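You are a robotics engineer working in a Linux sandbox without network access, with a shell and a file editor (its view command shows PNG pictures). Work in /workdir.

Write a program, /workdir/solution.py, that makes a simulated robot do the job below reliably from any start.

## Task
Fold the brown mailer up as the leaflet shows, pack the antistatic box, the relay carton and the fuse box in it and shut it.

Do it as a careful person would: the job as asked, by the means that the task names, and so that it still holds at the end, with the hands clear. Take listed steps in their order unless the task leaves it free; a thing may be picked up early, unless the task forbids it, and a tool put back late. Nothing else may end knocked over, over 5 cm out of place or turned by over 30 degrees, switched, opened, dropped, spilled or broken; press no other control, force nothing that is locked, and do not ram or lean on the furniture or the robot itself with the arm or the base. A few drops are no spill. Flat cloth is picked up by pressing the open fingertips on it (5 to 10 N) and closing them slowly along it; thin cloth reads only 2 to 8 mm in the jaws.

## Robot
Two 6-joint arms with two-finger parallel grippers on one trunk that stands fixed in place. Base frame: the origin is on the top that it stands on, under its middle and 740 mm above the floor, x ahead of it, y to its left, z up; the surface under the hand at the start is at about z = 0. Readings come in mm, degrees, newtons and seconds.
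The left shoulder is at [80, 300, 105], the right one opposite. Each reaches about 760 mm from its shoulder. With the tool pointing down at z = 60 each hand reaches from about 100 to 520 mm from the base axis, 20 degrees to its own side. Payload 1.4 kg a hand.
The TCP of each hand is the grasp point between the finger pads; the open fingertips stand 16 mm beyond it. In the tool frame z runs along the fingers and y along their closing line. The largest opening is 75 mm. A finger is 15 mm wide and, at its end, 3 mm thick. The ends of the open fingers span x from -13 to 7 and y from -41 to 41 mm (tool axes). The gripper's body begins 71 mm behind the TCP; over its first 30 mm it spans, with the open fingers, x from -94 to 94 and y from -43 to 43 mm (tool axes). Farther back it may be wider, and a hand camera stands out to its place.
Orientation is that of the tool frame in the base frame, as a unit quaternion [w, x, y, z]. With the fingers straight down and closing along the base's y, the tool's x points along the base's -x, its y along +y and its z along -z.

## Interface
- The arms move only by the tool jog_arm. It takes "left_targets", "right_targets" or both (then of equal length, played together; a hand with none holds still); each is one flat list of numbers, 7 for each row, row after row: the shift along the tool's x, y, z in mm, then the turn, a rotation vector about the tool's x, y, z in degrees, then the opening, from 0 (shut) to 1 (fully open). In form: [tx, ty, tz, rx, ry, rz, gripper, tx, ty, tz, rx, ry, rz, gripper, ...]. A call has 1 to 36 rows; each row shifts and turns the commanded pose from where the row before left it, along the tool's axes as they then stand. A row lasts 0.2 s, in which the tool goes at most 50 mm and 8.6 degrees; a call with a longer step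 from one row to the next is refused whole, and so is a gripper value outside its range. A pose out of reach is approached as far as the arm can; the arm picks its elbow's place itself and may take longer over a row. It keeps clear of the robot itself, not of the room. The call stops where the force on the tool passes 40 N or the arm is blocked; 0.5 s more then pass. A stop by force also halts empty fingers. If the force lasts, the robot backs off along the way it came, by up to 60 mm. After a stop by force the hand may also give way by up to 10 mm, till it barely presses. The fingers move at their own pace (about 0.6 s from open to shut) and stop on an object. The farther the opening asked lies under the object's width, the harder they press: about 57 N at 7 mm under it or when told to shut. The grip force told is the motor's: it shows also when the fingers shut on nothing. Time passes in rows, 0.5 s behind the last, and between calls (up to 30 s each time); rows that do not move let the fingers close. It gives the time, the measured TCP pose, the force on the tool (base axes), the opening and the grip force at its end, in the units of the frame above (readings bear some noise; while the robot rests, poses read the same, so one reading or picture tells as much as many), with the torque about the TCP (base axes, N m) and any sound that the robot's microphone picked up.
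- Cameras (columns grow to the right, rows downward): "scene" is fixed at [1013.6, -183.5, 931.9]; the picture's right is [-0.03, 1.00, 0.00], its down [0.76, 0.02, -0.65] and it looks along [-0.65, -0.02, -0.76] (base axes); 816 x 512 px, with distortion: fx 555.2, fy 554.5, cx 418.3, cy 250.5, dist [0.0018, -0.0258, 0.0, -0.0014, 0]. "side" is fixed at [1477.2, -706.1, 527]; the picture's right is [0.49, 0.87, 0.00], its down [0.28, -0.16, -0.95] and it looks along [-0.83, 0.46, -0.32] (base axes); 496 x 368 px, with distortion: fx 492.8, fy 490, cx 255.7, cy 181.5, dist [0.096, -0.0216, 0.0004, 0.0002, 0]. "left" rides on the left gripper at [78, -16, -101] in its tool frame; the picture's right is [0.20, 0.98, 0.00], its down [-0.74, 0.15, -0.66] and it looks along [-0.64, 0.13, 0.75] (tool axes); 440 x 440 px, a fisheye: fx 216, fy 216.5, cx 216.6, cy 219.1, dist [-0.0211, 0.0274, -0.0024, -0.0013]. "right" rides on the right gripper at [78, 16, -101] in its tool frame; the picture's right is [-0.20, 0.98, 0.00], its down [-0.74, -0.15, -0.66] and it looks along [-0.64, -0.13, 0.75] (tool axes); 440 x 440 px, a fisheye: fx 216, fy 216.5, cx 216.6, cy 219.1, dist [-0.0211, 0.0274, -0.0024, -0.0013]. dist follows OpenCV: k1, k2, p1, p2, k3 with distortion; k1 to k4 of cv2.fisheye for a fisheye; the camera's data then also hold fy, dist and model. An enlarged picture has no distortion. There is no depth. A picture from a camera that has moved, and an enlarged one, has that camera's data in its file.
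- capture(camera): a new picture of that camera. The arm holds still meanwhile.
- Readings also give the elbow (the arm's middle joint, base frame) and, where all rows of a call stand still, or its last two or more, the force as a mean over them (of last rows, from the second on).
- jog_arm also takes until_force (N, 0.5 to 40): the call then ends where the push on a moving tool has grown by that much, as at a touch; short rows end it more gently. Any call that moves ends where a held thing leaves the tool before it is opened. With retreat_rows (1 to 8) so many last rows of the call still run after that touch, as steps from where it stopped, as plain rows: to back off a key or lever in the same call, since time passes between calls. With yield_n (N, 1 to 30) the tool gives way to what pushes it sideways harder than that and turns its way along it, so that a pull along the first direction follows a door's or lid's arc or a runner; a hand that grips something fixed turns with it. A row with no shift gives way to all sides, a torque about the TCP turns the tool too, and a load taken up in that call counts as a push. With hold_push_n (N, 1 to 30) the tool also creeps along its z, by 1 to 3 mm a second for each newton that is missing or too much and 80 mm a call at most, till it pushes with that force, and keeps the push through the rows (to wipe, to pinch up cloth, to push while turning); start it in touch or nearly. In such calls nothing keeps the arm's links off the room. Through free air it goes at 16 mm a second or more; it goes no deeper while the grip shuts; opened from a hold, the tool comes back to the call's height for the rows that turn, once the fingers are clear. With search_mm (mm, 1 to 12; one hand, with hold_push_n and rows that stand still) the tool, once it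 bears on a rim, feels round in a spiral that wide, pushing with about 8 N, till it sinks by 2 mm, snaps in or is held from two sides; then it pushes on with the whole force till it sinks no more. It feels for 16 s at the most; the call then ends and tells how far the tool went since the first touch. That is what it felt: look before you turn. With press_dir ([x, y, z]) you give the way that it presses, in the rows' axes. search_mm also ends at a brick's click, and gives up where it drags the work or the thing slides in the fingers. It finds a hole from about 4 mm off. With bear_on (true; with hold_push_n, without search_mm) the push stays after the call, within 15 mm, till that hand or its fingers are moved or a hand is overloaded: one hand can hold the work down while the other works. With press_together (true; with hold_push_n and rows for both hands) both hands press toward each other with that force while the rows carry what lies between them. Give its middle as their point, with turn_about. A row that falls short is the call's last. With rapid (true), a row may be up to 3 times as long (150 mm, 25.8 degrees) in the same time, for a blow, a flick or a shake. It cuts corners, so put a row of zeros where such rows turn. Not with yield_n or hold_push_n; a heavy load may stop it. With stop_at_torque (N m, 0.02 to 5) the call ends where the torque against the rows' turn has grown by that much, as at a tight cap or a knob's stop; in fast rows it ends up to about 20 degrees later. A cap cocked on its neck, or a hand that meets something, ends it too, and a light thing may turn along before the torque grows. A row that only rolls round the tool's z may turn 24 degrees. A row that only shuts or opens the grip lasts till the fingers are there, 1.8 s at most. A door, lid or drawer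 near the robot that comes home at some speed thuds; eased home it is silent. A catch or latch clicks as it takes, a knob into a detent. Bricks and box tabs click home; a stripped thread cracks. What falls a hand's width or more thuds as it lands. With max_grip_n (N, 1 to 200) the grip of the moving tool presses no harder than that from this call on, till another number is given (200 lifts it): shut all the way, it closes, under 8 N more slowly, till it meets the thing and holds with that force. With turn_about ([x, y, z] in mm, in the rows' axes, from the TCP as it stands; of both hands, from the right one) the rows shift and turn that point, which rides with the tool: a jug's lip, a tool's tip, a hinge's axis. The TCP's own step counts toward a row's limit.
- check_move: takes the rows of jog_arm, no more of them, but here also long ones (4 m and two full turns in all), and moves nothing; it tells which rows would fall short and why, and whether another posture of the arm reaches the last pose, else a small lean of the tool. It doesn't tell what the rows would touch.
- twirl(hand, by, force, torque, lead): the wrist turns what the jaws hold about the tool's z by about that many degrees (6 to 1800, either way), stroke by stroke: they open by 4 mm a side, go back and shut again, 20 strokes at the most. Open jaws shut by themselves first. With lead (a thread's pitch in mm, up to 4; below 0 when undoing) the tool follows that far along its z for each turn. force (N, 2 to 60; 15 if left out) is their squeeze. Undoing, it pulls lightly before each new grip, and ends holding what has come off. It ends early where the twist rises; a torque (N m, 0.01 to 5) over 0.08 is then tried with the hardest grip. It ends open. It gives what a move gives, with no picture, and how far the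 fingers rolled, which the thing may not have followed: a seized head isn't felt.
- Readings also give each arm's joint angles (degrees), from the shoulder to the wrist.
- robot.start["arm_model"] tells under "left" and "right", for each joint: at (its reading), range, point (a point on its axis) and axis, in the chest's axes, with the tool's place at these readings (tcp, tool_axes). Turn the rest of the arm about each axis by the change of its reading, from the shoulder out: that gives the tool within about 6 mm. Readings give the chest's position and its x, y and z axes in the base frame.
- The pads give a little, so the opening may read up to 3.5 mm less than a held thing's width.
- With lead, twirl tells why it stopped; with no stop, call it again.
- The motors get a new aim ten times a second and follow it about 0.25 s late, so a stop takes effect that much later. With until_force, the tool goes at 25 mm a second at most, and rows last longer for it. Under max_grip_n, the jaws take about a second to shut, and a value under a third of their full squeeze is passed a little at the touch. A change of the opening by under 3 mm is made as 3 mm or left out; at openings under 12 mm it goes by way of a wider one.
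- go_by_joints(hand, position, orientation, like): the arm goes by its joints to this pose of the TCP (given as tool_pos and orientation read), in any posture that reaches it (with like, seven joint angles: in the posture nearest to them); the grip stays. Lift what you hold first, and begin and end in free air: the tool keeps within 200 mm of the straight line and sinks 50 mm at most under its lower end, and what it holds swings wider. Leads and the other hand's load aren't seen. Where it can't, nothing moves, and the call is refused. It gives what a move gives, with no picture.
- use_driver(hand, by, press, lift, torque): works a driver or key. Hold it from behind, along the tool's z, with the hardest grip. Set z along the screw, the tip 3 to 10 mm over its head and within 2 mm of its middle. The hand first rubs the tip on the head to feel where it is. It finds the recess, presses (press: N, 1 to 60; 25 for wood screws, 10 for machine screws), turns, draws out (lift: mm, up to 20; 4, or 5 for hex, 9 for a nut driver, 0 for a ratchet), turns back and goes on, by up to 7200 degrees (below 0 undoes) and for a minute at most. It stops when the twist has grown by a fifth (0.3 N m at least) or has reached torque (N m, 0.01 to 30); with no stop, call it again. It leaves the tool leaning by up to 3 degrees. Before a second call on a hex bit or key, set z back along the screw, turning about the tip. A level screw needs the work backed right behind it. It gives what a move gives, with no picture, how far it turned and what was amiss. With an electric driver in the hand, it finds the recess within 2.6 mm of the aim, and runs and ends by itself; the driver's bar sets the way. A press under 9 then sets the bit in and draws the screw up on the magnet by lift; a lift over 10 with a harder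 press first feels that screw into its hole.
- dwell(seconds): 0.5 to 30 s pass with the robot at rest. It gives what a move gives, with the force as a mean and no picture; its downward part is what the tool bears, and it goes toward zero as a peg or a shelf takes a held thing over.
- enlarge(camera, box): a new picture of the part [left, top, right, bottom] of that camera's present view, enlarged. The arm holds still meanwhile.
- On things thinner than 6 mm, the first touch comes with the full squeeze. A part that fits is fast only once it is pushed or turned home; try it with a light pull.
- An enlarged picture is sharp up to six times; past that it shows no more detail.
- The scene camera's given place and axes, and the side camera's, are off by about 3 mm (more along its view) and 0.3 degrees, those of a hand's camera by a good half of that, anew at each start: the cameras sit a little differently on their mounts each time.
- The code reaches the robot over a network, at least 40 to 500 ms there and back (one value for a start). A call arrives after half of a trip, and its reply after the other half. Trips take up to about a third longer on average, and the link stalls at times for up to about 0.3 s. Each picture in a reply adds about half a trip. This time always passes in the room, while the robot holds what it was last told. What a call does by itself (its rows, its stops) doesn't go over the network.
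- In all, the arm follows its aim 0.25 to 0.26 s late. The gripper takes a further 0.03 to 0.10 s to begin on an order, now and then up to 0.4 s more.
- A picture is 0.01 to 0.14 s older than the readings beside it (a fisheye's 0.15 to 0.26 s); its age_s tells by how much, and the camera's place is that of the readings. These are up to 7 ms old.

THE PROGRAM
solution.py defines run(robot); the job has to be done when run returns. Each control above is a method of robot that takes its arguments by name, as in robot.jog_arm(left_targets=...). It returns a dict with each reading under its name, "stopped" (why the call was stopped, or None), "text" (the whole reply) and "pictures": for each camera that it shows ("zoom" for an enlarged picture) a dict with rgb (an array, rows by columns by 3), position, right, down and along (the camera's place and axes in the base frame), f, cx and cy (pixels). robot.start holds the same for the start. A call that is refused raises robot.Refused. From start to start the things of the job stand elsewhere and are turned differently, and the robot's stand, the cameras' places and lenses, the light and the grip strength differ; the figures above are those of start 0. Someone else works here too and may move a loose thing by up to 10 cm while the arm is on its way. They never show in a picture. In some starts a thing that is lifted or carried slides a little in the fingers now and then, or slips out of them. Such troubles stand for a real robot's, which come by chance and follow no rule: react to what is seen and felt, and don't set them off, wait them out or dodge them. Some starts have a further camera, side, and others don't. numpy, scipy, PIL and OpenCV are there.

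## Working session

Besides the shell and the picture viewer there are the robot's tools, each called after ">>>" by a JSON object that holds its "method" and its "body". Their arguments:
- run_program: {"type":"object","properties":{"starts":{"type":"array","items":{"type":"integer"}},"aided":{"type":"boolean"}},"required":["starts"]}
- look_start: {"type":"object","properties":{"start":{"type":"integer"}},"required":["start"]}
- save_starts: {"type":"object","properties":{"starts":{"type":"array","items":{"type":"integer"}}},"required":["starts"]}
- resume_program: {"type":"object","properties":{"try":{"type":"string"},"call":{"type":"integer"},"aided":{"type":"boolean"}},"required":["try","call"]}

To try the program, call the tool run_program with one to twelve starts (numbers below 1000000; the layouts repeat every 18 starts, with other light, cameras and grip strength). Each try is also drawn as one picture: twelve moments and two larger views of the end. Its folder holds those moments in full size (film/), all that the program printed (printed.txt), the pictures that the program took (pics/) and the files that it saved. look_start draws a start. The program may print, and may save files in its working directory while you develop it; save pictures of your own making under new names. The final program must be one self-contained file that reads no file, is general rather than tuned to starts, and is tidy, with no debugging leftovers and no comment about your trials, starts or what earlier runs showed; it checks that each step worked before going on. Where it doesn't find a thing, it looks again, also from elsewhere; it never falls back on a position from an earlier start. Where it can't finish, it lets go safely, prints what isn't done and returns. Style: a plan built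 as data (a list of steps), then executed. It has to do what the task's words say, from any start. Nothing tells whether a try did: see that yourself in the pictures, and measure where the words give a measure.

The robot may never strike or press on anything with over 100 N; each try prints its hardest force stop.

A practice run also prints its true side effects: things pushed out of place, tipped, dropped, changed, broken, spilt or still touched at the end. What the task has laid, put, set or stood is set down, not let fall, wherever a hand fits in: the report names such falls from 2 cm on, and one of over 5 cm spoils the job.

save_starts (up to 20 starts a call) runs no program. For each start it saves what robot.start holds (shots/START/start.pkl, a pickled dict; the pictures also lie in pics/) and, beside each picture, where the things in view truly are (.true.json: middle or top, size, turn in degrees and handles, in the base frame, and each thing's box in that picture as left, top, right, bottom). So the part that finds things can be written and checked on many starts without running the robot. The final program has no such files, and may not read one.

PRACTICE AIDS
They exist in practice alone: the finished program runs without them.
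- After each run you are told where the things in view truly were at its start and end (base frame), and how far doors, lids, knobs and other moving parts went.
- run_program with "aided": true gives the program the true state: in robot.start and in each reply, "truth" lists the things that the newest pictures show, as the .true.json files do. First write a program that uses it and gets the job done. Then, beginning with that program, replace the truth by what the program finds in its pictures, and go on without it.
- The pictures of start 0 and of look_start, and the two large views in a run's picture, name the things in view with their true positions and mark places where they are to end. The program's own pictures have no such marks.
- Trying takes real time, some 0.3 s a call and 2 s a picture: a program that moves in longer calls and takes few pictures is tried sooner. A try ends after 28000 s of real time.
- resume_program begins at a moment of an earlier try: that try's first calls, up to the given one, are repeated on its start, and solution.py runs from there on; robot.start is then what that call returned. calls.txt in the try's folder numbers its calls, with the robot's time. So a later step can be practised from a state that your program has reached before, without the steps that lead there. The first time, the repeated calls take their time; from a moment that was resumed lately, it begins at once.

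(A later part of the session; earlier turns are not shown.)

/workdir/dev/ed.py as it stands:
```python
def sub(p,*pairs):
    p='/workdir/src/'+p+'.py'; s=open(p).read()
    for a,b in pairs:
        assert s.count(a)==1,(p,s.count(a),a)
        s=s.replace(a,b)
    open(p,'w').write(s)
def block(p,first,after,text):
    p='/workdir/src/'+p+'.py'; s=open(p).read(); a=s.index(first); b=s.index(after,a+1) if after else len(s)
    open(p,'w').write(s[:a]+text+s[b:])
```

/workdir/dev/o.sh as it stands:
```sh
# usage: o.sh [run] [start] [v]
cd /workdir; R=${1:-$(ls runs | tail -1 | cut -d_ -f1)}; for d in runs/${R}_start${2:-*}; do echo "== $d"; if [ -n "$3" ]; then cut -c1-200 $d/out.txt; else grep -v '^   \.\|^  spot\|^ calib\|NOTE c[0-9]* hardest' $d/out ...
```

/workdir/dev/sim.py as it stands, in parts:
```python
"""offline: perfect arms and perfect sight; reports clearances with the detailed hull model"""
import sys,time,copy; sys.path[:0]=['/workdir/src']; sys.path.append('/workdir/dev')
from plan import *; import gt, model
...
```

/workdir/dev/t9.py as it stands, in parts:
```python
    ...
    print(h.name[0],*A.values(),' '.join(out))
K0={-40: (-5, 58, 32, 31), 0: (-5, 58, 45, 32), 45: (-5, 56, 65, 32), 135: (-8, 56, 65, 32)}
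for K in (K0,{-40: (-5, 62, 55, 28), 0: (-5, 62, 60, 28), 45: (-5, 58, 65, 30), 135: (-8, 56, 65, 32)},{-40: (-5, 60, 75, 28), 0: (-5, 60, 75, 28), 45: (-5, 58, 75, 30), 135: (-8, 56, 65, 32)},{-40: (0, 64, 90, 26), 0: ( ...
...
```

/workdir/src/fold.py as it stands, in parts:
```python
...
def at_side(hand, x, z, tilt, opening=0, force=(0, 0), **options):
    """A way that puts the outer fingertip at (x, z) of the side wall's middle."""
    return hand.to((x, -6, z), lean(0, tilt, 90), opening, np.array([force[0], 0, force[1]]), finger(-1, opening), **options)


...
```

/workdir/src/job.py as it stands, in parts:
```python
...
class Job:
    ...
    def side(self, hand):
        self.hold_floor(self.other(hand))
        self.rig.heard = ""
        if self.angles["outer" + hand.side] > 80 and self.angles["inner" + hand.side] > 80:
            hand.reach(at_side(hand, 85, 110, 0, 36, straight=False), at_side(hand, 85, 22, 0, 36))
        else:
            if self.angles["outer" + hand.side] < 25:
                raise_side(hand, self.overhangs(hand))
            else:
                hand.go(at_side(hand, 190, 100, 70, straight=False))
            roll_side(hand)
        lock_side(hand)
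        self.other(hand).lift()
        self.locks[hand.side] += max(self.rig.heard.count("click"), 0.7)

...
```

```bash
cd /workdir/dev; cat > /tmp/e.py <<'E'
import sys; sys.path.insert(0,'/workdir/dev')
from ed import *
sub('fold',("{-40: (-5, 58, 32, 31), 0: (-5, 58, 45, 32), 45: (-5, 56, 65, 32), 135: (-8, 56, 65, 32)}","{-40: (-5, 61, 62, 29), 0: (-5, 61, 65, 29), 45: (-5, 57, 65, 31), 135: (-8, 56, 65, 32)}"))
sub('job',("at_side(hand, 85, 22, 0, 36))","at_side(hand, 85, 26, 0, 36))"))
E
python /tmp/e.py; python sim.py 1 9 23 2>&1 | cut -c1-170 | awk '!s[$0]++' | head -70; cat ../solution.py
```

```text
9 fold a back ear in t=269
  [114 ] l FREE card(7, finger/lid)@17/17
  [116 ] r FREE card(6, finger/bear-)@13/13
  [120 back ear 50] r  card(-6, finger/bear-)@5/6
  [121 back ear 110] r  card(-9, finger/bear-)@4/4
  [122 back ear 145] r  card(-8, finger/bear-)@1/8
10 fold a front ear in t=297
  [130 ] r FREE card(1, finger/fear-)@10/10
  [133 front ear 50] r  card(-6, finger/fear-)@5/6
  [134 front ear 110] r  card(-8, finger/fear-)@4/4
  [135 front ear 145] r  card(-7, finger/fear-)@1/8
11 pry up a side panel t=324
12 roll a side wall over and lock it t=340
  [154 raised] r  card(-10, finger/inner-)@3/6
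  [157 raised] r  card(-8, finger/inner-)@3/3
  [158 raised] r  card(-11, finger/inner-)@1/3
  [159 raised] r  card(-13, rail/inner-)@2/2
  [165 over 45] r  card(-2, finger/fear-)@2/2
  [166 over 32] r  card(-6, finger/fear-)@3/3
  [167 in] r  card(-9, finger/inner-)@1/1
  [168 in] r  card(-7, finger/fear-)@3/4
  [169 shut] r  card(-7, finger/fear-)@1/1
  [170 shut] r  card(-10, finger/front)@13/13
  [171 down] r  card(-9, finger/front)@1/2
  [184 top] r FREE card(2, finger/front)@10/10
  [185 top] r  card(-5, finger/top-)@1/1
  [186 top] r  card(-5, finger/top-)@1/1
  [187 shut] r  card(-5, finger/top-)@1/1
  [188 shut] r  card(-10, finger/front)@13/13
  [189 down] r  card(-9, finger/front)@1/2
  [202 top] r FREE card(2, finger/front)@10/10
  [203 top] r  card(-5, finger/top-)@1/1
  [204 top] r  card(-5, finger/top-)@1/1
  [205 shut] r  card(-5, finger/top-)@1/1
  [206 shut] r  card(-10, finger/front)@13/13
  [207 down] r  card(-9, finger/front)@1/2
13 fold a back ear in t=469
  [220 ] l FREE card(6, finger/bear+)@13/13 own(22, cam/foot)@11/13
  [224 back ear 50] l  card(-6, finger/bear+)@5/6
  [225 back ear 110] l  card(-9, finger/bear+)@4/4
  [226 back ear 145] l  card(-8, finger/bear+)@1/8
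14 fold a front ear in t=497
  [234 ] l FREE card(1, finger/fear+)@10/10
  [237 front ear 50] l  card(-6, finger/fear+)@6/6
  [238 front ear 110] l  card(-8, finger/fear+)@4/4
  [239 front ear 145] l  card(-7, finger/fear+)@1/8
15 pry up a side panel t=525
16 roll a side wall over and lock it t=541
  [258 raised] l  card(-10, finger/inner+)@3/6
  [261 raised] l  card(-8, finger/inner+)@3/3
  [262 raised] l  card(-11, finger/inner+)@1/3
  [263 raised] l  card(-13, rail/inner+)@2/2
  [269 over 45] l  card(-2, finger/fear+)@2/2
  [270 over 32] l  card(-6, finger/fear+)@3/3 other(16, wrist/wrist)@3/3
  [271 in] l  card(-9, finger/inner+)@1/1 other(16, wrist/wrist)@1/1
  [272 in] l  card(-7, finger/fear+)@4/4
  [273 shut] l  card(-7, finger/fear+)@1/1
  [274 shut] l  card(-10, finger/front)@11/11
  [275 down] l  card(-8, finger/front)@1/1
  [288 top] l FREE card(2, finger/front)@10/10
  [289 top] l  card(-5, finger/outer+)@1/1
  [290 top] l  card(-5, finger/top+)@1/1
  [291 shut] l  card(-5, finger/top+)@1/1
  [292 shut] l  card(-10, finger/front)@11/11
  [293 down] l  card(-8, finger/front)@1/1
  [306 top] l FREE card(2, finger/front)@10/10
  [307 top] l  card(-5, finger/outer+)@1/1
  [308 top] l  card(-5, finger/top+)@1/1
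  [309 shut] l  card(-5, finger/top+)@1/1
  [310 shut] l  card(-10, finger/front)@11/11
import sys; sys.path.insert(0,'/workdir/dev')
from tap import *
def run(robot): go(robot)
```

>>> {"method": "run_program", "body": {"starts": [1,3,5,8,12,13], "aided": true}}

```text
start 1: the program ran to its end; ended at 374 s after 207 calls; force stops 0; side effects: none; picture: runs/061_start1/film.png
truly, at the start (base frame, mm): brown mailer middle [274.0, 231.0, 2.0], turned 112.0 degrees; antistatic box middle [121.0, -80.0, 9.0], turned -18.0 degrees; brown mailer inside top [270.0, 230.0, 3.0], turned 112.0 degrees; relay carton middle [329.0, -202.0, 9.0], turned 40.0 degrees; fuse box middle [414.0, -94.0, 9.0], turned 42.0 degrees; brown mailer front wall middle [367.0, 269.0, 2.0], turned to 0.0 degrees (shut 90.0, open 0.0); brown mailer right front ear middle [315.0, 393.0, 2.0], turned to -0.0 degrees (shut 90.0, open 0.0); brown mailer left front ear middle [416.0, 143.0, 2.0], turned to -0.0 degrees (shut 90.0, open 0.0); brown mailer right outer wall middle [221.0, 363.0, 2.0], turned to 0.0 degrees (shut 90.0, open 0.0); brown mailer left outer wall middle [327.0, 99.0, 2.0], turned to 0.0 degrees (shut 90.0, open 0.0); brown mailer right wall top middle [207.0, 398.0, 2.0], turned to 0.0 degrees (shut 90.0, open 0.0); brown mailer left wall top middle [341.0, 64.0, 2.0], turned to 0.0 degrees (shut 90.0, open 0.0); brown mailer back wall middle [180.0, 194.0, 2.0], turned to -0.0 degrees (shut 90.0, open 0.0); brown mailer right inner wall middle [193.0, 432.0, 2.0], turned to 0.0 degrees (shut 90.0, open 0.0); brown mailer right back ear middle [131.0, 319.0, 2.0], turned to 0.0 degrees (shut 90.0, open 0.0); brown mailer left inner wall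 middle [355.0, 30.0, 2.0], turned to 0.0 degrees (shut 90.0, open 0.0)
truly, at the end (base frame, mm): brown mailer middle [278.0, 37.0, 2.0], turned 88.0 degrees; antistatic box middle [236.0, -306.0, 9.0], turned -134.0 degrees; brown mailer inside top [274.0, 37.0, 3.0], turned 88.0 degrees; relay carton middle [323.0, -331.0, 9.0], turned 16.0 degrees; fuse box middle [400.0, -331.0, 9.0], turned -59.0 degrees; brown mailer left lid wing middle [170.0, -83.0, 128.0], turned to 6.1 degrees (shut 90.0, open 0.0); brown mailer right lid wing middle [175.0, 162.0, 127.0], turned to 0.1 degrees (shut 90.0, open 0.0); brown mailer left inner wall middle [272.0, -180.0, 2.0], turned to 0.1 degrees (shut 90.0, open 0.0); brown mailer right inner wall middle [285.0, 253.0, 2.0], turned to 0.2 degrees (shut 90.0, open 0.0); brown mailer left wall top middle [273.0, -143.0, 2.0], turned to 0.2 degrees (shut 90.0, open 0.0); brown mailer right wall top middle [284.0, 216.0, 2.0], turned to 0.2 degrees (shut 90.0, open 0.0); brown mailer left outer wall middle [274.0, -106.0, 2.0], turned to 0.2 degrees (shut 90.0, open 0.0); brown mailer right outer wall middle [283.0, 179.0, 2.0], turned to 0.0 degrees (shut 90.0, open 0.0); brown mailer left back ear middle [186.0, -90.0, 31.0], turned to -36.4 degrees (shut 90.0, open 0.0); brown mailer left front ear middle [374.0, -101.0, 3.0], turned to 0.5 degrees (shut 90.0, open 0.0); brown mailer right back ear middle [194.0, 168.0, 31.0], turned to -36.4 degrees (shut 90.0, open 0.0)
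truly, parts that move: brown mailer front wall turns from 90 (shut) to 0 (open) degrees: 0 at the start, -0.2 to 12 on the way, 1.3 at the end; brown mailer right front ear turns from 90 (shut) to 0 (open) degrees: -0 at the start, -0 to 1.4 on the way, 0.9 at the end; brown mailer left front ear turns from 90 (shut) to 0 (open) degrees: -0 at the start, -0 to 0.7 on the way, 0.5 at the end; brown mailer right outer wall turns from 90 (shut) to 0 (open) degrees: 0 at the start, -2.9 to 1.4 on the way, 0 at the end; brown mailer left outer wall turns from 90 (shut) to 0 (open) degrees: 0 at the start, 0 to 0.7 on the way, 0.2 at the end; brown mailer right wall top turns from 90 (shut) to 0 (open) degrees: 0 at the start, -0.2 to 12.7 on the way, 0.2 at the end; brown mailer left wall top turns from 90 (shut) to 0 (open) degrees: 0 at the start, -0.2 to 0.3 on the way, 0.2 at the end; brown mailer back wall turns from 90 (shut) to 0 (open) degrees: -0 at the start, -0.1 to 85.8 on the way, 82 at the end

start 3: the program ran to its end; ended at 426 s after 200 calls; force stops 0; side effects: none; picture: runs/061_start3/film.png
truly, at the start (base frame, mm): brown mailer middle [266.0, 218.0, 2.0], turned 19.0 degrees; antistatic box middle [388.0, -221.0, 9.0], turned 47.0 degrees; brown mailer inside top [264.0, 222.0, 3.0], turned 19.0 degrees; relay carton middle [248.0, -111.0, 9.0], turned -56.0 degrees; fuse box middle [347.0, -53.0, 9.0], turned -115.0 degrees; brown mailer right outer wall middle [400.0, 265.0, 2.0], turned to 0.0 degrees (shut 90.0, open 0.0); brown mailer right wall top middle [435.0, 278.0, 2.0], turned to 0.0 degrees (shut 90.0, open 0.0); brown mailer right inner wall middle [470.0, 290.0, 2.0], turned to 0.0 degrees (shut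 90.0, open 0.0); brown mailer right back ear middle [360.0, 356.0, 2.0], turned to 0.0 degrees (shut 90.0, open 0.0); brown mailer right front ear middle [426.0, 169.0, 2.0], turned to -0.0 degrees (shut 90.0, open 0.0); brown mailer back wall middle [232.0, 313.0, 2.0], turned to -0.0 degrees (shut 90.0, open 0.0); brown mailer right lid wing middle [314.0, 448.0, 2.0], turned to 0.0 degrees (shut 90.0, open 0.0); brown mailer front wall middle [299.0, 123.0, 2.0], turned to 0.0 degrees (shut 90.0, open 0.0); brown mailer lid middle [199.0, 406.0, 2.0], turned to 0.0 degrees (shut 90.0, open 0.0); brown mailer left back ear middle [105.0, 267.0, 2.0], turned to 0.0 degrees (shut 90.0, open 0.0); brown mailer left outer wall middle [131.0, 171.0, 2.0], turned to 0.0 degrees (shut 90.0, open 0.0)
truly, at the end (base frame, mm): brown mailer middle [295.0, 29.0, 2.0], turned 86.0 degrees; antistatic box middle [241.0, -313.0, 9.0], turned 44.0 degrees; brown mailer inside top [291.0, 29.0, 3.0], turned 86.0 degrees; relay carton middle [313.0, -342.0, 9.0], turned 29.0 degrees; fuse box middle [394.0, -347.0, 9.0], turned 178.0 degrees; brown mailer right lid wing middle [198.0, 159.0, 127.0], turned to 0.2 degrees (shut 90.0, open 0.0); brown mailer left lid wing middle [182.0, -85.0, 129.0], turned to 7.1 degrees (shut 90.0, open 0.0); brown mailer right inner wall middle [311.0, 245.0, 2.0], turned to 0.3 degrees (shut 90.0, open 0.0); brown mailer right wall top middle [308.0, 208.0, 2.0], turned to 0.4 degrees (shut 90.0, open 0.0); brown mailer left inner wall middle [279.0, -187.0, 2.0], turned to -0.1 degrees (shut 90.0, open 0.0); brown mailer left wall top middle [281.0, -150.0, 2.0], turned to 0.3 degrees (shut 90.0, open 0.0); brown mailer right outer wall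 middle [306.0, 171.0, 2.0], turned to 0.0 degrees (shut 90.0, open 0.0); brown mailer left outer wall middle [284.0, -113.0, 2.0], turned to 0.1 degrees (shut 90.0, open 0.0); brown mailer right back ear middle [215.0, 164.0, 31.0], turned to -38.4 degrees (shut 90.0, open 0.0); brown mailer left back ear middle [197.0, -93.0, 32.0], turned to -36.6 degrees (shut 90.0, open 0.0); brown mailer right front ear middle [404.0, 156.0, 2.0], turned to 0.9 degrees (shut 90.0, open 0.0)
truly, parts that move: brown mailer right outer wall turns from 90 (shut) to 0 (open) degrees: 0 at the start, -4.1 to 1.9 on the way, 0 at the end; brown mailer right wall top turns from 90 (shut) to 0 (open) degrees: 0 at the start, 0 to 9.8 on the way, 0.4 at the end; brown mailer right inner wall turns from 90 (shut) to 0 (open) degrees: 0 at the start, 0 to 6.4 on the way, 0.3 at the end; brown mailer right back ear turns from 90 (shut) to 0 (open) degrees: 0 at the start, -76.2 to 1.4 on the way, -38.4 at the end; brown mailer right front ear turns from 90 (shut) to 0 (open) degrees: -0 at the start, -0 to 1.6 on the way, 0.9 at the end; brown mailer back wall turns from 90 (shut) to 0 (open) degrees: -0 at the start, -0.1 to 82.6 on the way, 82.3 at the end; brown mailer right lid wing turns from 90 (shut) to 0 (open) degrees: 0 at the start, 0 to 0.2 on the way, 0.2 at the end; brown mailer front wall turns from 90 (shut) to 0 (open) degrees: 0 at the start, 0 to 0.2 on the way, 0 at the end

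start 5: the program ran to its end; ended at 815 s after 509 calls; force stops 1, the hardest at 42 N; side effects: none; picture: runs/061_start5/film.png
truly, at the start (base frame, mm): brown mailer middle [239.0, -148.0, 2.0], turned 167.0 degrees; antistatic box middle [491.0, -236.0, 11.0], turned -125.0 degrees; brown mailer inside top [238.0, -152.0, 3.0], turned 167.0 degrees; relay carton middle [601.0, -319.0, 9.0], turned 104.0 degrees; fuse box middle [456.0, -353.0, 9.0], turned -32.0 degrees; brown mailer left back ear middle [349.0, -274.0, 2.0], turned to 0.0 degrees (shut 90.0, open 0.0); brown mailer left wall top middle [415.0, -187.0, 2.0], turned to -0.0 degrees (shut 90.0, open 0.0); brown mailer left inner wall middle [451.0, -195.0, 2.0], turned to -0.0 degrees (shut 90.0, open 0.0); brown mailer left lid wing middle [315.0, -370.0, 2.0], turned to 0.0 degrees (shut 90.0, open 0.0); brown mailer left outer wall middle [378.0, -179.0, 2.0], turned to -0.0 degrees (shut 90.0, open 0.0); brown mailer back wall middle [217.0, -246.0, 2.0], turned to 0.0 degrees (shut 90.0, open 0.0); brown mailer lid middle [195.0, -342.0, 2.0], turned to -0.0 degrees (shut 90.0, open 0.0); brown mailer left front ear middle [393.0, -81.0, 2.0], turned to -0.0 degrees (shut 90.0, open 0.0); brown mailer tuck flap middle [174.0, -435.0, 2.0], turned to -0.0 degrees (shut 90.0, open 0.0); brown mailer front wall middle [261.0, -50.0, 2.0], turned to -0.0 degrees (shut 90.0, open 0.0); brown mailer right back ear middle [86.0, -215.0, 2.0], turned to 0.0 degrees (shut 90.0, open 0.0)
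truly, at the end (base frame, mm): brown mailer middle [334.0, -130.0, 2.0], turned 76.0 degrees; antistatic box middle [277.0, -557.0, 9.0], turned 165.0 degrees; brown mailer inside top [330.0, -129.0, 3.0], turned 76.0 degrees; relay carton middle [355.0, -636.0, 9.0], turned -166.0 degrees; fuse box middle [319.0, -484.0, 9.0], turned 1.0 degrees; brown mailer right inner wall middle [367.0, 5.0, 94.0], turned to 1.5 degrees (shut 90.0, open 0.0); brown mailer right wall top middle [369.0, 15.0, 59.0], turned to 52.3 degrees (shut 90.0, open 0.0); brown mailer left lid wing middle [200.0, -224.0, 128.0], turned to 0.1 degrees (shut 90.0, open 0.0); brown mailer left front ear middle [380.0, -279.0, 32.0], turned to -15.9 degrees (shut 90.0, open 0.0); brown mailer right lid wing middle [261.0, 14.0, 129.0], turned to 6.7 degrees (shut 90.0, open 0.0); brown mailer right outer wall middle [364.0, -5.0, 29.0], turned to 52.3 degrees (shut 90.0, open 0.0); brown mailer left wall top middle [291.0, -305.0, 2.0], turned to 0.1 degrees (shut 90.0, open 0.0); brown mailer left inner wall middle [283.0, -341.0, 2.0], turned to 0.1 degrees (shut 90.0, open 0.0); brown mailer left outer wall middle [300.0, -269.0, 2.0], turned to 0.0 degrees (shut 90.0, open 0.0); brown mailer right front ear middle [402.0, -33.0, 39.0], turned to 79.8 degrees (shut 90.0, open 0.0); brown mailer right back ear middle [318.0, -14.0, 39.0], turned to 81.1 degrees (shut 90.0, open 0.0)
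truly, parts that move: brown mailer left back ear turns from 90 (shut) to 0 (open) degrees: 0 at the start, -69.5 to 0.8 on the way, -28.2 at the end; brown mailer left wall top turns from 90 (shut) to 0 (open) degrees: -0 at the start, -0.2 to 11.9 on the way, 0.1 at the end; brown mailer left inner wall turns from 90 (shut) to 0 (open) degrees: -0 at the start, -0 to 4.7 on the way, 0.1 at the end; brown mailer left lid wing turns from 90 (shut) to 0 (open) degrees: 0 at the start, 0 to 0.2 on the way, 0.1 at the end; brown mailer left outer wall turns from 90 (shut) to 0 (open) degrees: -0 at the start, -3 to 2.6 on the way, 0 at the end; brown mailer back wall turns from 90 (shut) to 0 (open) degrees: 0 at the start, -0.1 to 87 on the way, 80.4 at the end; brown mailer lid turns from 90 (shut) to 0 (open) degrees: -0 at the start, -43.1 to 14.3 on the way, -17.1 at the end; brown mailer left front ear turns from 90 (shut) to 0 (open) degrees: -0 at the start, -36.9 to 2.5 on the way, -15.9 at the end

start 8: the program ran to its end; ended at 435 s after 229 calls; force stops 1, the hardest at 40 N; side effects: none; picture: runs/061_start8/film.png
truly, at the start (base frame, mm): brown mailer middle [223.0, 63.0, 2.0], turned 151.0 degrees; antistatic box middle [576.0, -244.0, 9.0], turned 97.0 degrees; brown mailer inside top [221.0, 60.0, 3.0], turned 151.0 degrees; relay carton middle [347.0, -275.0, 9.0], turned 178.0 degrees; fuse box middle [465.0, -422.0, 9.0], turned 119.0 degrees; brown mailer front wall middle [271.0, 151.0, 2.0], turned to 0.0 degrees (shut 90.0, open 0.0); brown mailer left lid wing middle [233.0, -172.0, 2.0], turned to 0.0 degrees (shut 90.0, open 0.0); brown mailer left front ear middle [389.0, 85.0, 2.0], turned to -0.0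 degrees (shut 90.0, open 0.0); brown mailer left back ear middle [293.0, -89.0, 2.0], turned to 0.0 degrees (shut 90.0, open 0.0); brown mailer right front ear middle [153.0, 215.0, 2.0], turned to -0.0 degrees (shut 90.0, open 0.0); brown mailer left inner wall middle [412.0, -42.0, 2.0], turned to 0.0 degrees (shut 90.0, open 0.0); brown mailer left wall top middle [380.0, -24.0, 2.0], turned to 0.0 degrees (shut 90.0, open 0.0); brown mailer left outer wall middle [347.0, -6.0, 2.0], turned to 0.0 degrees (shut 90.0, open 0.0); brown mailer lid middle [126.0, -112.0, 2.0], turned to -0.0 degrees (shut 90.0, open 0.0); brown mailer tuck flap middle [80.0, -195.0, 2.0], turned to -0.0 degrees (shut 90.0, open 0.0); brown mailer right outer wall middle [98.0, 132.0, 2.0], turned to 0.0 degrees (shut 90.0, open 0.0)
truly, at the end (base frame, mm): brown mailer middle [308.0, -32.0, 2.0], turned 95.0 degrees; antistatic box middle [204.0, -469.0, 9.0], turned -179.0 degrees; brown mailer inside top [304.0, -32.0, 3.0], turned 95.0 degrees; relay carton middle [273.0, -548.0, 9.0], turned -180.0 degrees; fuse box middle [465.0, -422.0, 9.0], turned 119.0 degrees; brown mailer left lid wing middle [212.0, -163.0, 128.0], turned to 0.2 degrees (shut 90.0, open 0.0); brown mailer right lid wing middle [194.0, 81.0, 129.0], turned to 6.6 degrees (shut 90.0, open 0.0); brown mailer left inner wall middle [326.0, -248.0, 2.0], turned to 0.4 degrees (shut 90.0, open 0.0); brown mailer right inner wall middle [289.0, 184.0, 2.0], turned to -0.1 degrees (shut 90.0, open 0.0); brown mailer left wall top middle [323.0, -211.0, 2.0], turned to 0.4 degrees (shut 90.0, open 0.0); brown mailer right wall top middle [292.0, 147.0, 2.0], turned to 0.3 degrees (shut 90.0, open 0.0); brown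 mailer left outer wall middle [320.0, -174.0, 2.0], turned to 0.1 degrees (shut 90.0, open 0.0); brown mailer right outer wall middle [296.0, 110.0, 2.0], turned to 0.0 degrees (shut 90.0, open 0.0); brown mailer left back ear middle [230.0, -168.0, 32.0], turned to -38.1 degrees (shut 90.0, open 0.0); brown mailer right back ear middle [208.0, 89.0, 31.0], turned to -37.5 degrees (shut 90.0, open 0.0); brown mailer left front ear middle [418.0, -158.0, 2.0], turned to 0.9 degrees (shut 90.0, open 0.0)
truly, parts that move: brown mailer front wall turns from 90 (shut) to 0 (open) degrees: 0 at the start, 0 to 0.2 on the way, 0.1 at the end; brown mailer left lid wing turns from 90 (shut) to 0 (open) degrees: 0 at the start, 0 to 0.2 on the way, 0.2 at the end; brown mailer left front ear turns from 90 (shut) to 0 (open) degrees: -0 at the start, -0 to 2.3 on the way, 0.9 at the end; brown mailer left back ear turns from 90 (shut) to 0 (open) degrees: 0 at the start, -75.6 to 1.4 on the way, -38.1 at the end; brown mailer right front ear turns from 90 (shut) to 0 (open) degrees: -0 at the start, -0 to 0.2 on the way, 0.2 at the end; brown mailer left inner wall turns from 90 (shut) to 0 (open) degrees: 0 at the start, 0 to 3.7 on the way, 0.4 at the end; brown mailer left wall top turns from 90 (shut) to 0 (open) degrees: 0 at the start, 0 to 11.7 on the way, 0.4 at the end; brown mailer left outer wall turns from 90 (shut) to 0 (open) degrees: 0 at the start, -2.7 to 2.3 on the way, 0.1 at the end

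start 12: the program ran to its end; ended at 435 s after 225 calls; force stops 0; side effects: none; picture: runs/061_start12/film.png
truly, at the start (base frame, mm): brown mailer middle [252.0, 260.0, 2.0], turned 111.0 degrees; antistatic box middle [365.0, -238.0, 9.0], turned 41.0 degrees; brown mailer inside top [249.0, 258.0, 3.0], turned 111.0 degrees; relay carton middle [203.0, -43.0, 9.0], turned -28.0 degrees; fuse box middle [346.0, -79.0, 9.0], turned 20.0 degrees; brown mailer front wall middle [346.0, 296.0, 2.0], turned to 0.0 degrees (shut 90.0, open 0.0); brown mailer left front ear middle [394.0, 170.0, 2.0], turned to -0.0 degrees (shut 90.0, open 0.0); brown mailer right front ear middle [296.0, 421.0, 2.0], turned to -0.0 degrees (shut 90.0, open 0.0); brown mailer left outer wall middle [304.0, 127.0, 2.0], turned to 0.0 degrees (shut 90.0, open 0.0); brown mailer right outer wall middle [201.0, 392.0, 2.0], turned to 0.0 degrees (shut 90.0, open 0.0); brown mailer left wall top middle [318.0, 92.0, 2.0], turned to 0.0 degrees (shut 90.0, open 0.0); brown mailer left inner wall middle [331.0, 58.0, 2.0], turned to 0.0 degrees (shut 90.0, open 0.0); brown mailer right wall top middle [187.0, 427.0, 2.0], turned to 0.0 degrees (shut 90.0, open 0.0); brown mailer back wall middle [159.0, 223.0, 2.0], turned to -0.0 degrees (shut 90.0, open 0.0); brown mailer left back ear middle [209.0, 98.0, 2.0], turned to 0.0 degrees (shut 90.0, open 0.0); brown mailer right inner wall middle [174.0, 462.0, 2.0], turned to 0.0 degrees (shut 90.0, open 0.0)
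truly, at the end (base frame, mm): brown mailer middle [302.0, 34.0, 2.0], turned 88.0 degrees; antistatic box middle [268.0, -305.0, 9.0], turned 44.0 degrees; brown mailer inside top [298.0, 34.0, 3.0], turned 88.0 degrees; relay carton middle [350.0, -323.0, 9.0], turned -164.0 degrees; fuse box middle [429.0, -321.0, 9.0], turned -59.0 degrees; brown mailer left lid wing middle [195.0, -85.0, 129.0], turned to 7.8 degrees (shut 90.0, open 0.0); brown mailer right lid wing middle [199.0, 160.0, 128.0], turned to 0.1 degrees (shut 90.0, open 0.0); brown mailer right inner wall middle [308.0, 250.0, 2.0], turned to 0.3 degrees (shut 90.0, open 0.0); brown mailer left inner wall middle [296.0, -183.0, 2.0], turned to -0.0 degrees (shut 90.0, open 0.0); brown mailer right wall top middle [307.0, 214.0, 2.0], turned to 0.4 degrees (shut 90.0, open 0.0); brown mailer left wall top middle [297.0, -146.0, 2.0], turned to 0.3 degrees (shut 90.0, open 0.0); brown mailer left outer wall middle [298.0, -109.0, 2.0], turned to 0.0 degrees (shut 90.0, open 0.0); brown mailer right outer wall middle [306.0, 176.0, 2.0], turned to 0.0 degrees (shut 90.0, open 0.0); brown mailer right back ear middle [217.0, 166.0, 31.0], turned to -34.8 degrees (shut 90.0, open 0.0); brown mailer left back ear middle [210.0, -93.0, 31.0], turned to -34.8 degrees (shut 90.0, open 0.0); brown mailer left front ear middle [397.0, -104.0, 2.0], turned to 0.2 degrees (shut 90.0, open 0.0)
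truly, parts that move: brown mailer front wall turns from 90 (shut) to 0 (open) degrees: 0 at the start, 0 to 0.2 on the way, 0 at the end; brown mailer left front ear turns from 90 (shut) to 0 (open) degrees: -0 at the start, -0 to 0.2 on the way, 0.2 at the end; brown mailer right front ear turns from 90 (shut) to 0 (open) degrees: -0 at the start, -0 to 2.4 on the way, 0.9 at the end; brown mailer left outer wall turns from 90 (shut) to 0 (open) degrees: 0 at the start, 0 to 0.1 on the way, 0 at the end; brown mailer right outer wall turns from 90 (shut) to 0 (open) degrees: 0 at the start, -2.6 to 2.4 on the way, 0 at the end; brown mailer left wall top turns from 90 (shut) to 0 (open) degrees: 0 at the start, 0 to 0.3 on the way, 0.3 at the end; brown mailer left inner wall turns from 90 (shut) to 0 (open) degrees: 0 at the start, 0 to 0.1 on the way, -0 at the end; brown mailer right wall top turns from 90 (shut) to 0 (open) degrees: 0 at the start, 0 to 13 on the way, 0.4 at the end

start 13: the program ran to its end; ended at 107 s after 63 calls; force stops 0; side effects: spares mailer is still touched; picture: runs/061_start13/film.png
truly, at the start (base frame, mm): brown mailer middle [255.0, 81.0, 2.0], turned 139.0 degrees; antistatic box middle [314.0, -328.0, 9.0], turned -46.0 degrees; brown mailer inside top [253.0, 78.0, 3.0], turned 139.0 degrees; relay carton middle [568.0, -166.0, 9.0], turned -147.0 degrees; fuse box middle [408.0, -397.0, 9.0], turned -17.0 degrees; brown mailer front wall middle [321.0, 156.0, 2.0], turned to 0.0 degrees (shut 90.0, open 0.0); brown mailer right front ear middle [219.0, 244.0, 2.0], turned to 0.0 degrees (shut 90.0, open 0.0); brown mailer left front ear middle [422.0, 67.0, 2.0], turned to 0.0 degrees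 (shut 90.0, open 0.0); brown mailer left lid wing middle [216.0, -151.0, 2.0], turned to 0.0 degrees (shut 90.0, open 0.0); brown mailer left inner wall middle [418.0, -62.0, 2.0], turned to 0.0 degrees (shut 90.0, open 0.0); brown mailer left back ear middle [292.0, -83.0, 2.0], turned to 0.0 degrees (shut 90.0, open 0.0); brown mailer left wall top middle [391.0, -38.0, 2.0], turned to 0.0 degrees (shut 90.0, open 0.0); brown mailer right outer wall middle [148.0, 174.0, 2.0], turned to 0.0 degrees (shut 90.0, open 0.0); brown mailer left outer wall middle [363.0, -13.0, 2.0], turned to 0.0 degrees (shut 90.0, open 0.0); brown mailer right wall top middle [120.0, 199.0, 2.0], turned to 0.0 degrees (shut 90.0, open 0.0); brown mailer right inner wall middle [92.0, 223.0, 2.0], turned to 0.0 degrees (shut 90.0, open 0.0)
truly, at the end (base frame, mm): brown mailer middle [250.0, 69.0, 2.0], turned 139.0 degrees; antistatic box middle [278.0, -545.0, 9.0], turned -14.0 degrees; brown mailer inside top [247.0, 66.0, 3.0], turned 139.0 degrees; relay carton middle [197.0, -458.0, 9.0], turned 75.0 degrees; fuse box middle [408.0, -397.0, 9.0], turned -17.0 degrees; brown mailer right front ear middle [212.0, 233.0, 2.0], turned to 0.0 degrees (shut 90.0, open 0.0); brown mailer front wall middle [315.0, 145.0, 2.0], turned to 0.1 degrees (shut 90.0, open 0.0); brown mailer right outer wall middle [141.0, 162.0, 2.0], turned to 0.0 degrees (shut 90.0, open 0.0); brown mailer left wall top middle [386.0, -48.0, 2.0], turned to -0.1 degrees (shut 90.0, open 0.0); brown mailer left inner wall middle [414.0, -72.0, 2.0], turned to 0.1 degrees (shut 90.0, open 0.0); brown mailer right wall top middle [113.0, 187.0, 2.0], turned to -0.0 degrees (shut 90.0, open 0.0); brown mailer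 left outer wall middle [358.0, -23.0, 2.0], turned to 0.0 degrees (shut 90.0, open 0.0); brown mailer left back ear middle [287.0, -94.0, 2.0], turned to 0.1 degrees (shut 90.0, open 0.0); brown mailer right inner wall middle [85.0, 210.0, 2.0], turned to -0.0 degrees (shut 90.0, open 0.0); brown mailer right back ear middle [83.0, 82.0, 2.0], turned to 0.1 degrees (shut 90.0, open 0.0); brown mailer left front ear middle [417.0, 57.0, 2.0], turned to -0.0 degrees (shut 90.0, open 0.0)
truly, parts that move: brown mailer front wall turns from 90 (shut) to 0 (open) degrees: 0 at the start, 0 to 0.1 on the way, 0.1 at the end; brown mailer right front ear turns from 90 (shut) to 0 (open) degrees: 0 at the start, 0 to 0 on the way, 0 at the end; brown mailer left front ear turns from 90 (shut) to 0 (open) degrees: 0 at the start, 0 to 0 on the way, -0 at the end; brown mailer left lid wing turns from 90 (shut) to 0 (open) degrees: 0 at the start, 0 to 0 on the way, 0 at the end; brown mailer left inner wall turns from 90 (shut) to 0 (open) degrees: 0 at the start, 0 to 0.4 on the way, 0.1 at the end; brown mailer left back ear turns from 90 (shut) to 0 (open) degrees: 0 at the start, 0 to 0.1 on the way, 0.1 at the end; brown mailer left wall top turns from 90 (shut) to 0 (open) degrees: 0 at the start, -0.4 to 0 on the way, -0.1 at the end; brown mailer right outer wall turns from 90 (shut) to 0 (open) degrees: 0 at the start, 0 to 0.1 on the way, 0 at the end
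```

```bash
cd /workdir; sh dev/o.sh 061 | cut -c1-140
```

```text
== runs/061_start1
#0 set the things aside c15 t=13
#1 slide the blank in front of the robot c60 t=101
 look5 t=122 M=(395,65,81) moved(-3.7,-10.3,-1.5)
#2 measure it there c71 t=122
#3 pry up a lid wing c93 t=142
 look7 t=183 M=(395,61,82) moved(-1.4,2.8,1.0) W-=28
#4 raise the back wall c108 t=183
 look8 t=249 M=(389,56,80) moved(-5.7,5.3,-2.0) B=86 L=-21 BE+=-40 BE-=-39 W-=6
#5 draw the mailer near c138 t=249
 look9 t=268 M=(294,34,87) moved(0.8,-0.6,-2.5)
#6 pry up the front wall c148 t=268
 look10 t=298 M=(297,35,87) moved(1.1,-3.0,-0.0) F=0
  NOTE c172 stopped in row 4 (left hand): the arm was blocked (hand on something outside); the commanded pose is now the measured 
pry up the front wall: the arm stopped: stopped in row 4 (left hand): the arm was blocked (hand on something outside); the command
 look11 t=335 M=(301,35,87) moved(1.1,-4.0,-0.0) F=0
  NOTE c194 stopped in row 4 (left hand): the arm was blocked (hand on something outside); the commanded pose is now the measured 
pry up the front wall: the arm stopped: stopped in row 4 (left hand): the arm was blocked (hand on something outside); the command
 look12 t=373 M=(297,37,87) moved(0.9,4.0,-0.0) F=1
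FAILED pry up the front wall
== runs/061_start12
#0 set the things aside c15 t=15
#1 slide the blank in front of the robot c64 t=112
 look5 t=136 M=(399,96,83) moved(26.5,-12.3,0.1)
 look6 t=152 M=(390,70,82) moved(4.2,-1.2,0.0)
#2 measure it there c86 t=152
#3 pry up a lid wing c108 t=176
 look8 t=219 M=(387,66,81) moved(-2.3,1.7,0.0) W-=28
#4 raise the back wall c123 t=219
 look9 t=290 M=(380,60,79) moved(-6.9,6.1,-2.0) B=83 L=-20 BE+=-38 BE-=-38 W-=8
#5 draw the mailer near c154 t=290
 look10 t=311 M=(307,36,86) moved(2.9,-14.5,-3.7)
 look11 t=330 M=(292,31,88) moved(-1.1,-1.8,-1.9)
#6 pry up the front wall c175 t=330
 look12 t=362 M=(296,32,88) moved(1.1,-4.0,0.0) F=0
 look13 t=395 M=(296,32,88) moved(0.0,0.0,0.0) F=0
  NOTE c212 stopped in row 4 (left hand): the arm was blocked (hand on something outside); the commanded pose is now the measured 
pry up the front wall: the arm stopped: stopped in row 4 (left hand): the arm was blocked (hand on something outside); the command
 look14 t=433 M=(299,33,87) moved(1.1,-3.0,-1.0) F=0
FAILED pry up the front wall
== runs/061_start13
#0 set the things aside c15 t=13
#1 slide the blank in front of the robot c54 t=90
  NOTE c56 left hand out of reach, approached as far as the arm can: row 6 (row 6: the arm would meet the robot's body; short by 5
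slide the blank in front of the robot: the arm stopped: out of reach
  NOTE c58 left hand out of reach, approached as far as the arm can: row 1 (row 1: the arm would meet the robot's body; short by 1
  NOTE c63 left hand out of reach, approached as far as the arm can: row 1 (row 1: the arm would meet the robot's body; short by 2
FAILED the arm stopped: out of reach
== runs/061_start3
#0 set the things aside c15 t=16
#1 slide the blank in front of the robot c70 t=125
 look6 t=147 M=(388,67,81) moved(-2.2,-4.0,1.1)
#2 measure it there c80 t=147
#3 pry up a lid wing c102 t=173
 look8 t=219 M=(384,72,82) moved(0.6,2.1,1.0) W-=30
#4 raise the back wall c114 t=219
 look9 t=292 M=(377,64,80) moved(-9.0,5.7,-2.0) B=82 L=-22 BE+=-40 BE-=-37 W-=7
#5 draw the mailer near c144 t=292
 look10 t=314 M=(296,35,87) moved(1.6,-2.9,-2.4)
#6 pry up the front wall c154 t=314
 look11 t=344 M=(303,35,86) moved(0.5,-7.0,-1.0) F=0
 look12 t=374 M=(311,36,85) moved(1.7,-7.9,-1.0) F=0
 look13 t=394 M=(293,33,88) moved(0.4,-2.0,-1.5)
 look14 t=424 M=(301,33,87) moved(0.4,-8.0,-1.0) F=0
FAILED pry up the front wall
== runs/061_start5
#0 set the things aside c15 t=12
#1 slide the blank in front of the robot c85 t=125
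 look6 t=148 M=(287,-66,137) moved(48.5,32.6,16.9)
 look7 t=168 M=(379,-69,100) moved(-3.3,6.1,1.0)
 look8 t=184 M=(386,-65,98) moved(0.1,1.5,0.2)
#2 measure it there c120 t=184
#3 pry up a lid wing c142 t=202
 look10 t=243 M=(382,-68,96) moved(-0.6,3.1,-2.0) W+=28
#4 raise the back wall c157 t=243
 look11 t=309 M=(375,-61,98) moved(7.7,6.2,2.0) B=83 L=-19 BE+=-37 W+=7 BE-=-37
#5 draw the mailer near c189 t=309
 look12 t=329 M=(291,-34,91) moved(-1.1,1.3,1.2)
#6 pry up the front wall c201 t=329
 look13 t=358 M=(294,-34,92) moved(-0.1,-3.0,1.0) F=0
 look14 t=386 M=(299,-35,92) moved(-1.2,-5.0,0.0) F=0
 look15 t=414 M=(302,-35,93) moved(-0.1,-3.0,1.0) F=12
#7 raise the front wall c244 t=414
 look16 t=458 M=(301,-35,92) moved(0.1,1.0,-1.0) F=86 FE+=-18 FE-=-18
#8 push the mailer out c270 t=458
 look17 t=478 M=(357,-36,89) moved(-0.6,-1.3,-0.6)
#9 fold a back ear in c282 t=478
 look18 t=509 M=(363,-41,87) moved(-4.9,-6.1,-2.0) BE+=80
#10 fold a front ear in c302 t=509
 look19 t=539 M=(363,-41,87) moved(0.0,0.0,0.0) FE+=70
#11 pry up a side panel c321 t=539
#12 roll a side wall over and lock it c321 t=539
  NOTE c349 stopped in row 15 (left hand): the force on the tool passed its limit at 42 N (the readings are from after the stop); 
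roll a side wall over and lock it: the arm stopped: stopped in row 15 (left hand): the force on the tool passed its limit at 42 N 
 look20 t=599 M=(360,-76,85) moved(-35.2,2.2,-2.0) O+=53 t+=41 I+=2 FE+=80 BE+=85
 look21 t=621 M=(354,-88,84) moved(-51.3,4.1,-5.4)
  NOTE c398 stopped in row 15 (left hand): the arm was blocked (hand on something outside); the commanded pose is now the measured
roll a side wall over and lock it: the arm stopped: stopped in row 15 (left hand): the arm was blocked (hand on something outside)
 look22 t=670 M=(345,-137,80) moved(-49.7,3.8,-4.0) O+=54 t+=49 I+=2 FE+=78 BE+=81
 look23 t=694 M=(352,-90,82) moved(-51.4,5.5,-7.3)
  NOTE c447 stopped in row 14 (left hand): the arm was blocked (hand on something outside); the commanded pose is now the measured
 look24 t=742 M=(345,-121,79) moved(-31.7,2.6,-3.0) O+=54 t+=51 I+=2 FE+=80 BE+=81
 look25 t=765 M=(340,-97,79) moved(-59.1,17.3,-10.2)
 look26 t=814 M=(332,-130,76) moved(-33.9,1.6,-3.0) O+=52 t+=52 I+=2 FE+=80 BE+=81
FAILED roll a side wall over and lock it
== runs/061_start8
#0 set the things aside c15 t=14
#1 slide the blank in front of the robot c61 t=103
 look5 t=126 M=(371,-45,116) moved(17.9,8.7,16.0)
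 look6 t=143 M=(386,-67,99) moved(-2.1,1.7,0.1)
#2 measure it there c83 t=143
#3 pry up a lid wing c105 t=165
  NOTE c109 stopped in row 1 (right hand): the force on the tool passed its limit at 40 N (the readings are from after the stop); 
pry up a lid wing: the arm stopped: stopped in row 1 (right hand): the force on the tool passed its limit at 40 N (the readings ar
 look8 t=203 M=(385,-71,98) moved(1.1,0.8,0.0) W+=0
 look9 t=234 M=(382,-71,96) moved(0.5,3.0,-2.0) W+=29
#4 raise the back wall c137 t=234
 look10 t=303 M=(374,-65,98) moved(6.9,7.2,2.0) B=80 L=-21 BE+=-39 W+=7 BE-=-39
#5 draw the mailer near c167 t=303
 look11 t=323 M=(297,-35,93) moved(-1.7,-4.7,2.8)
 look12 t=342 M=(292,-33,91) moved(-0.6,-2.1,0.9)
#6 pry up the front wall c188 t=342
 look13 t=374 M=(298,-33,92) moved(-0.2,-6.0,1.0) F=0
 look14 t=405 M=(304,-34,93) moved(-1.3,-5.9,1.0) F=0
 look15 t=434 M=(309,-34,94) moved(-0.3,-5.0,1.0) F=0
FAILED pry up the front wall
```

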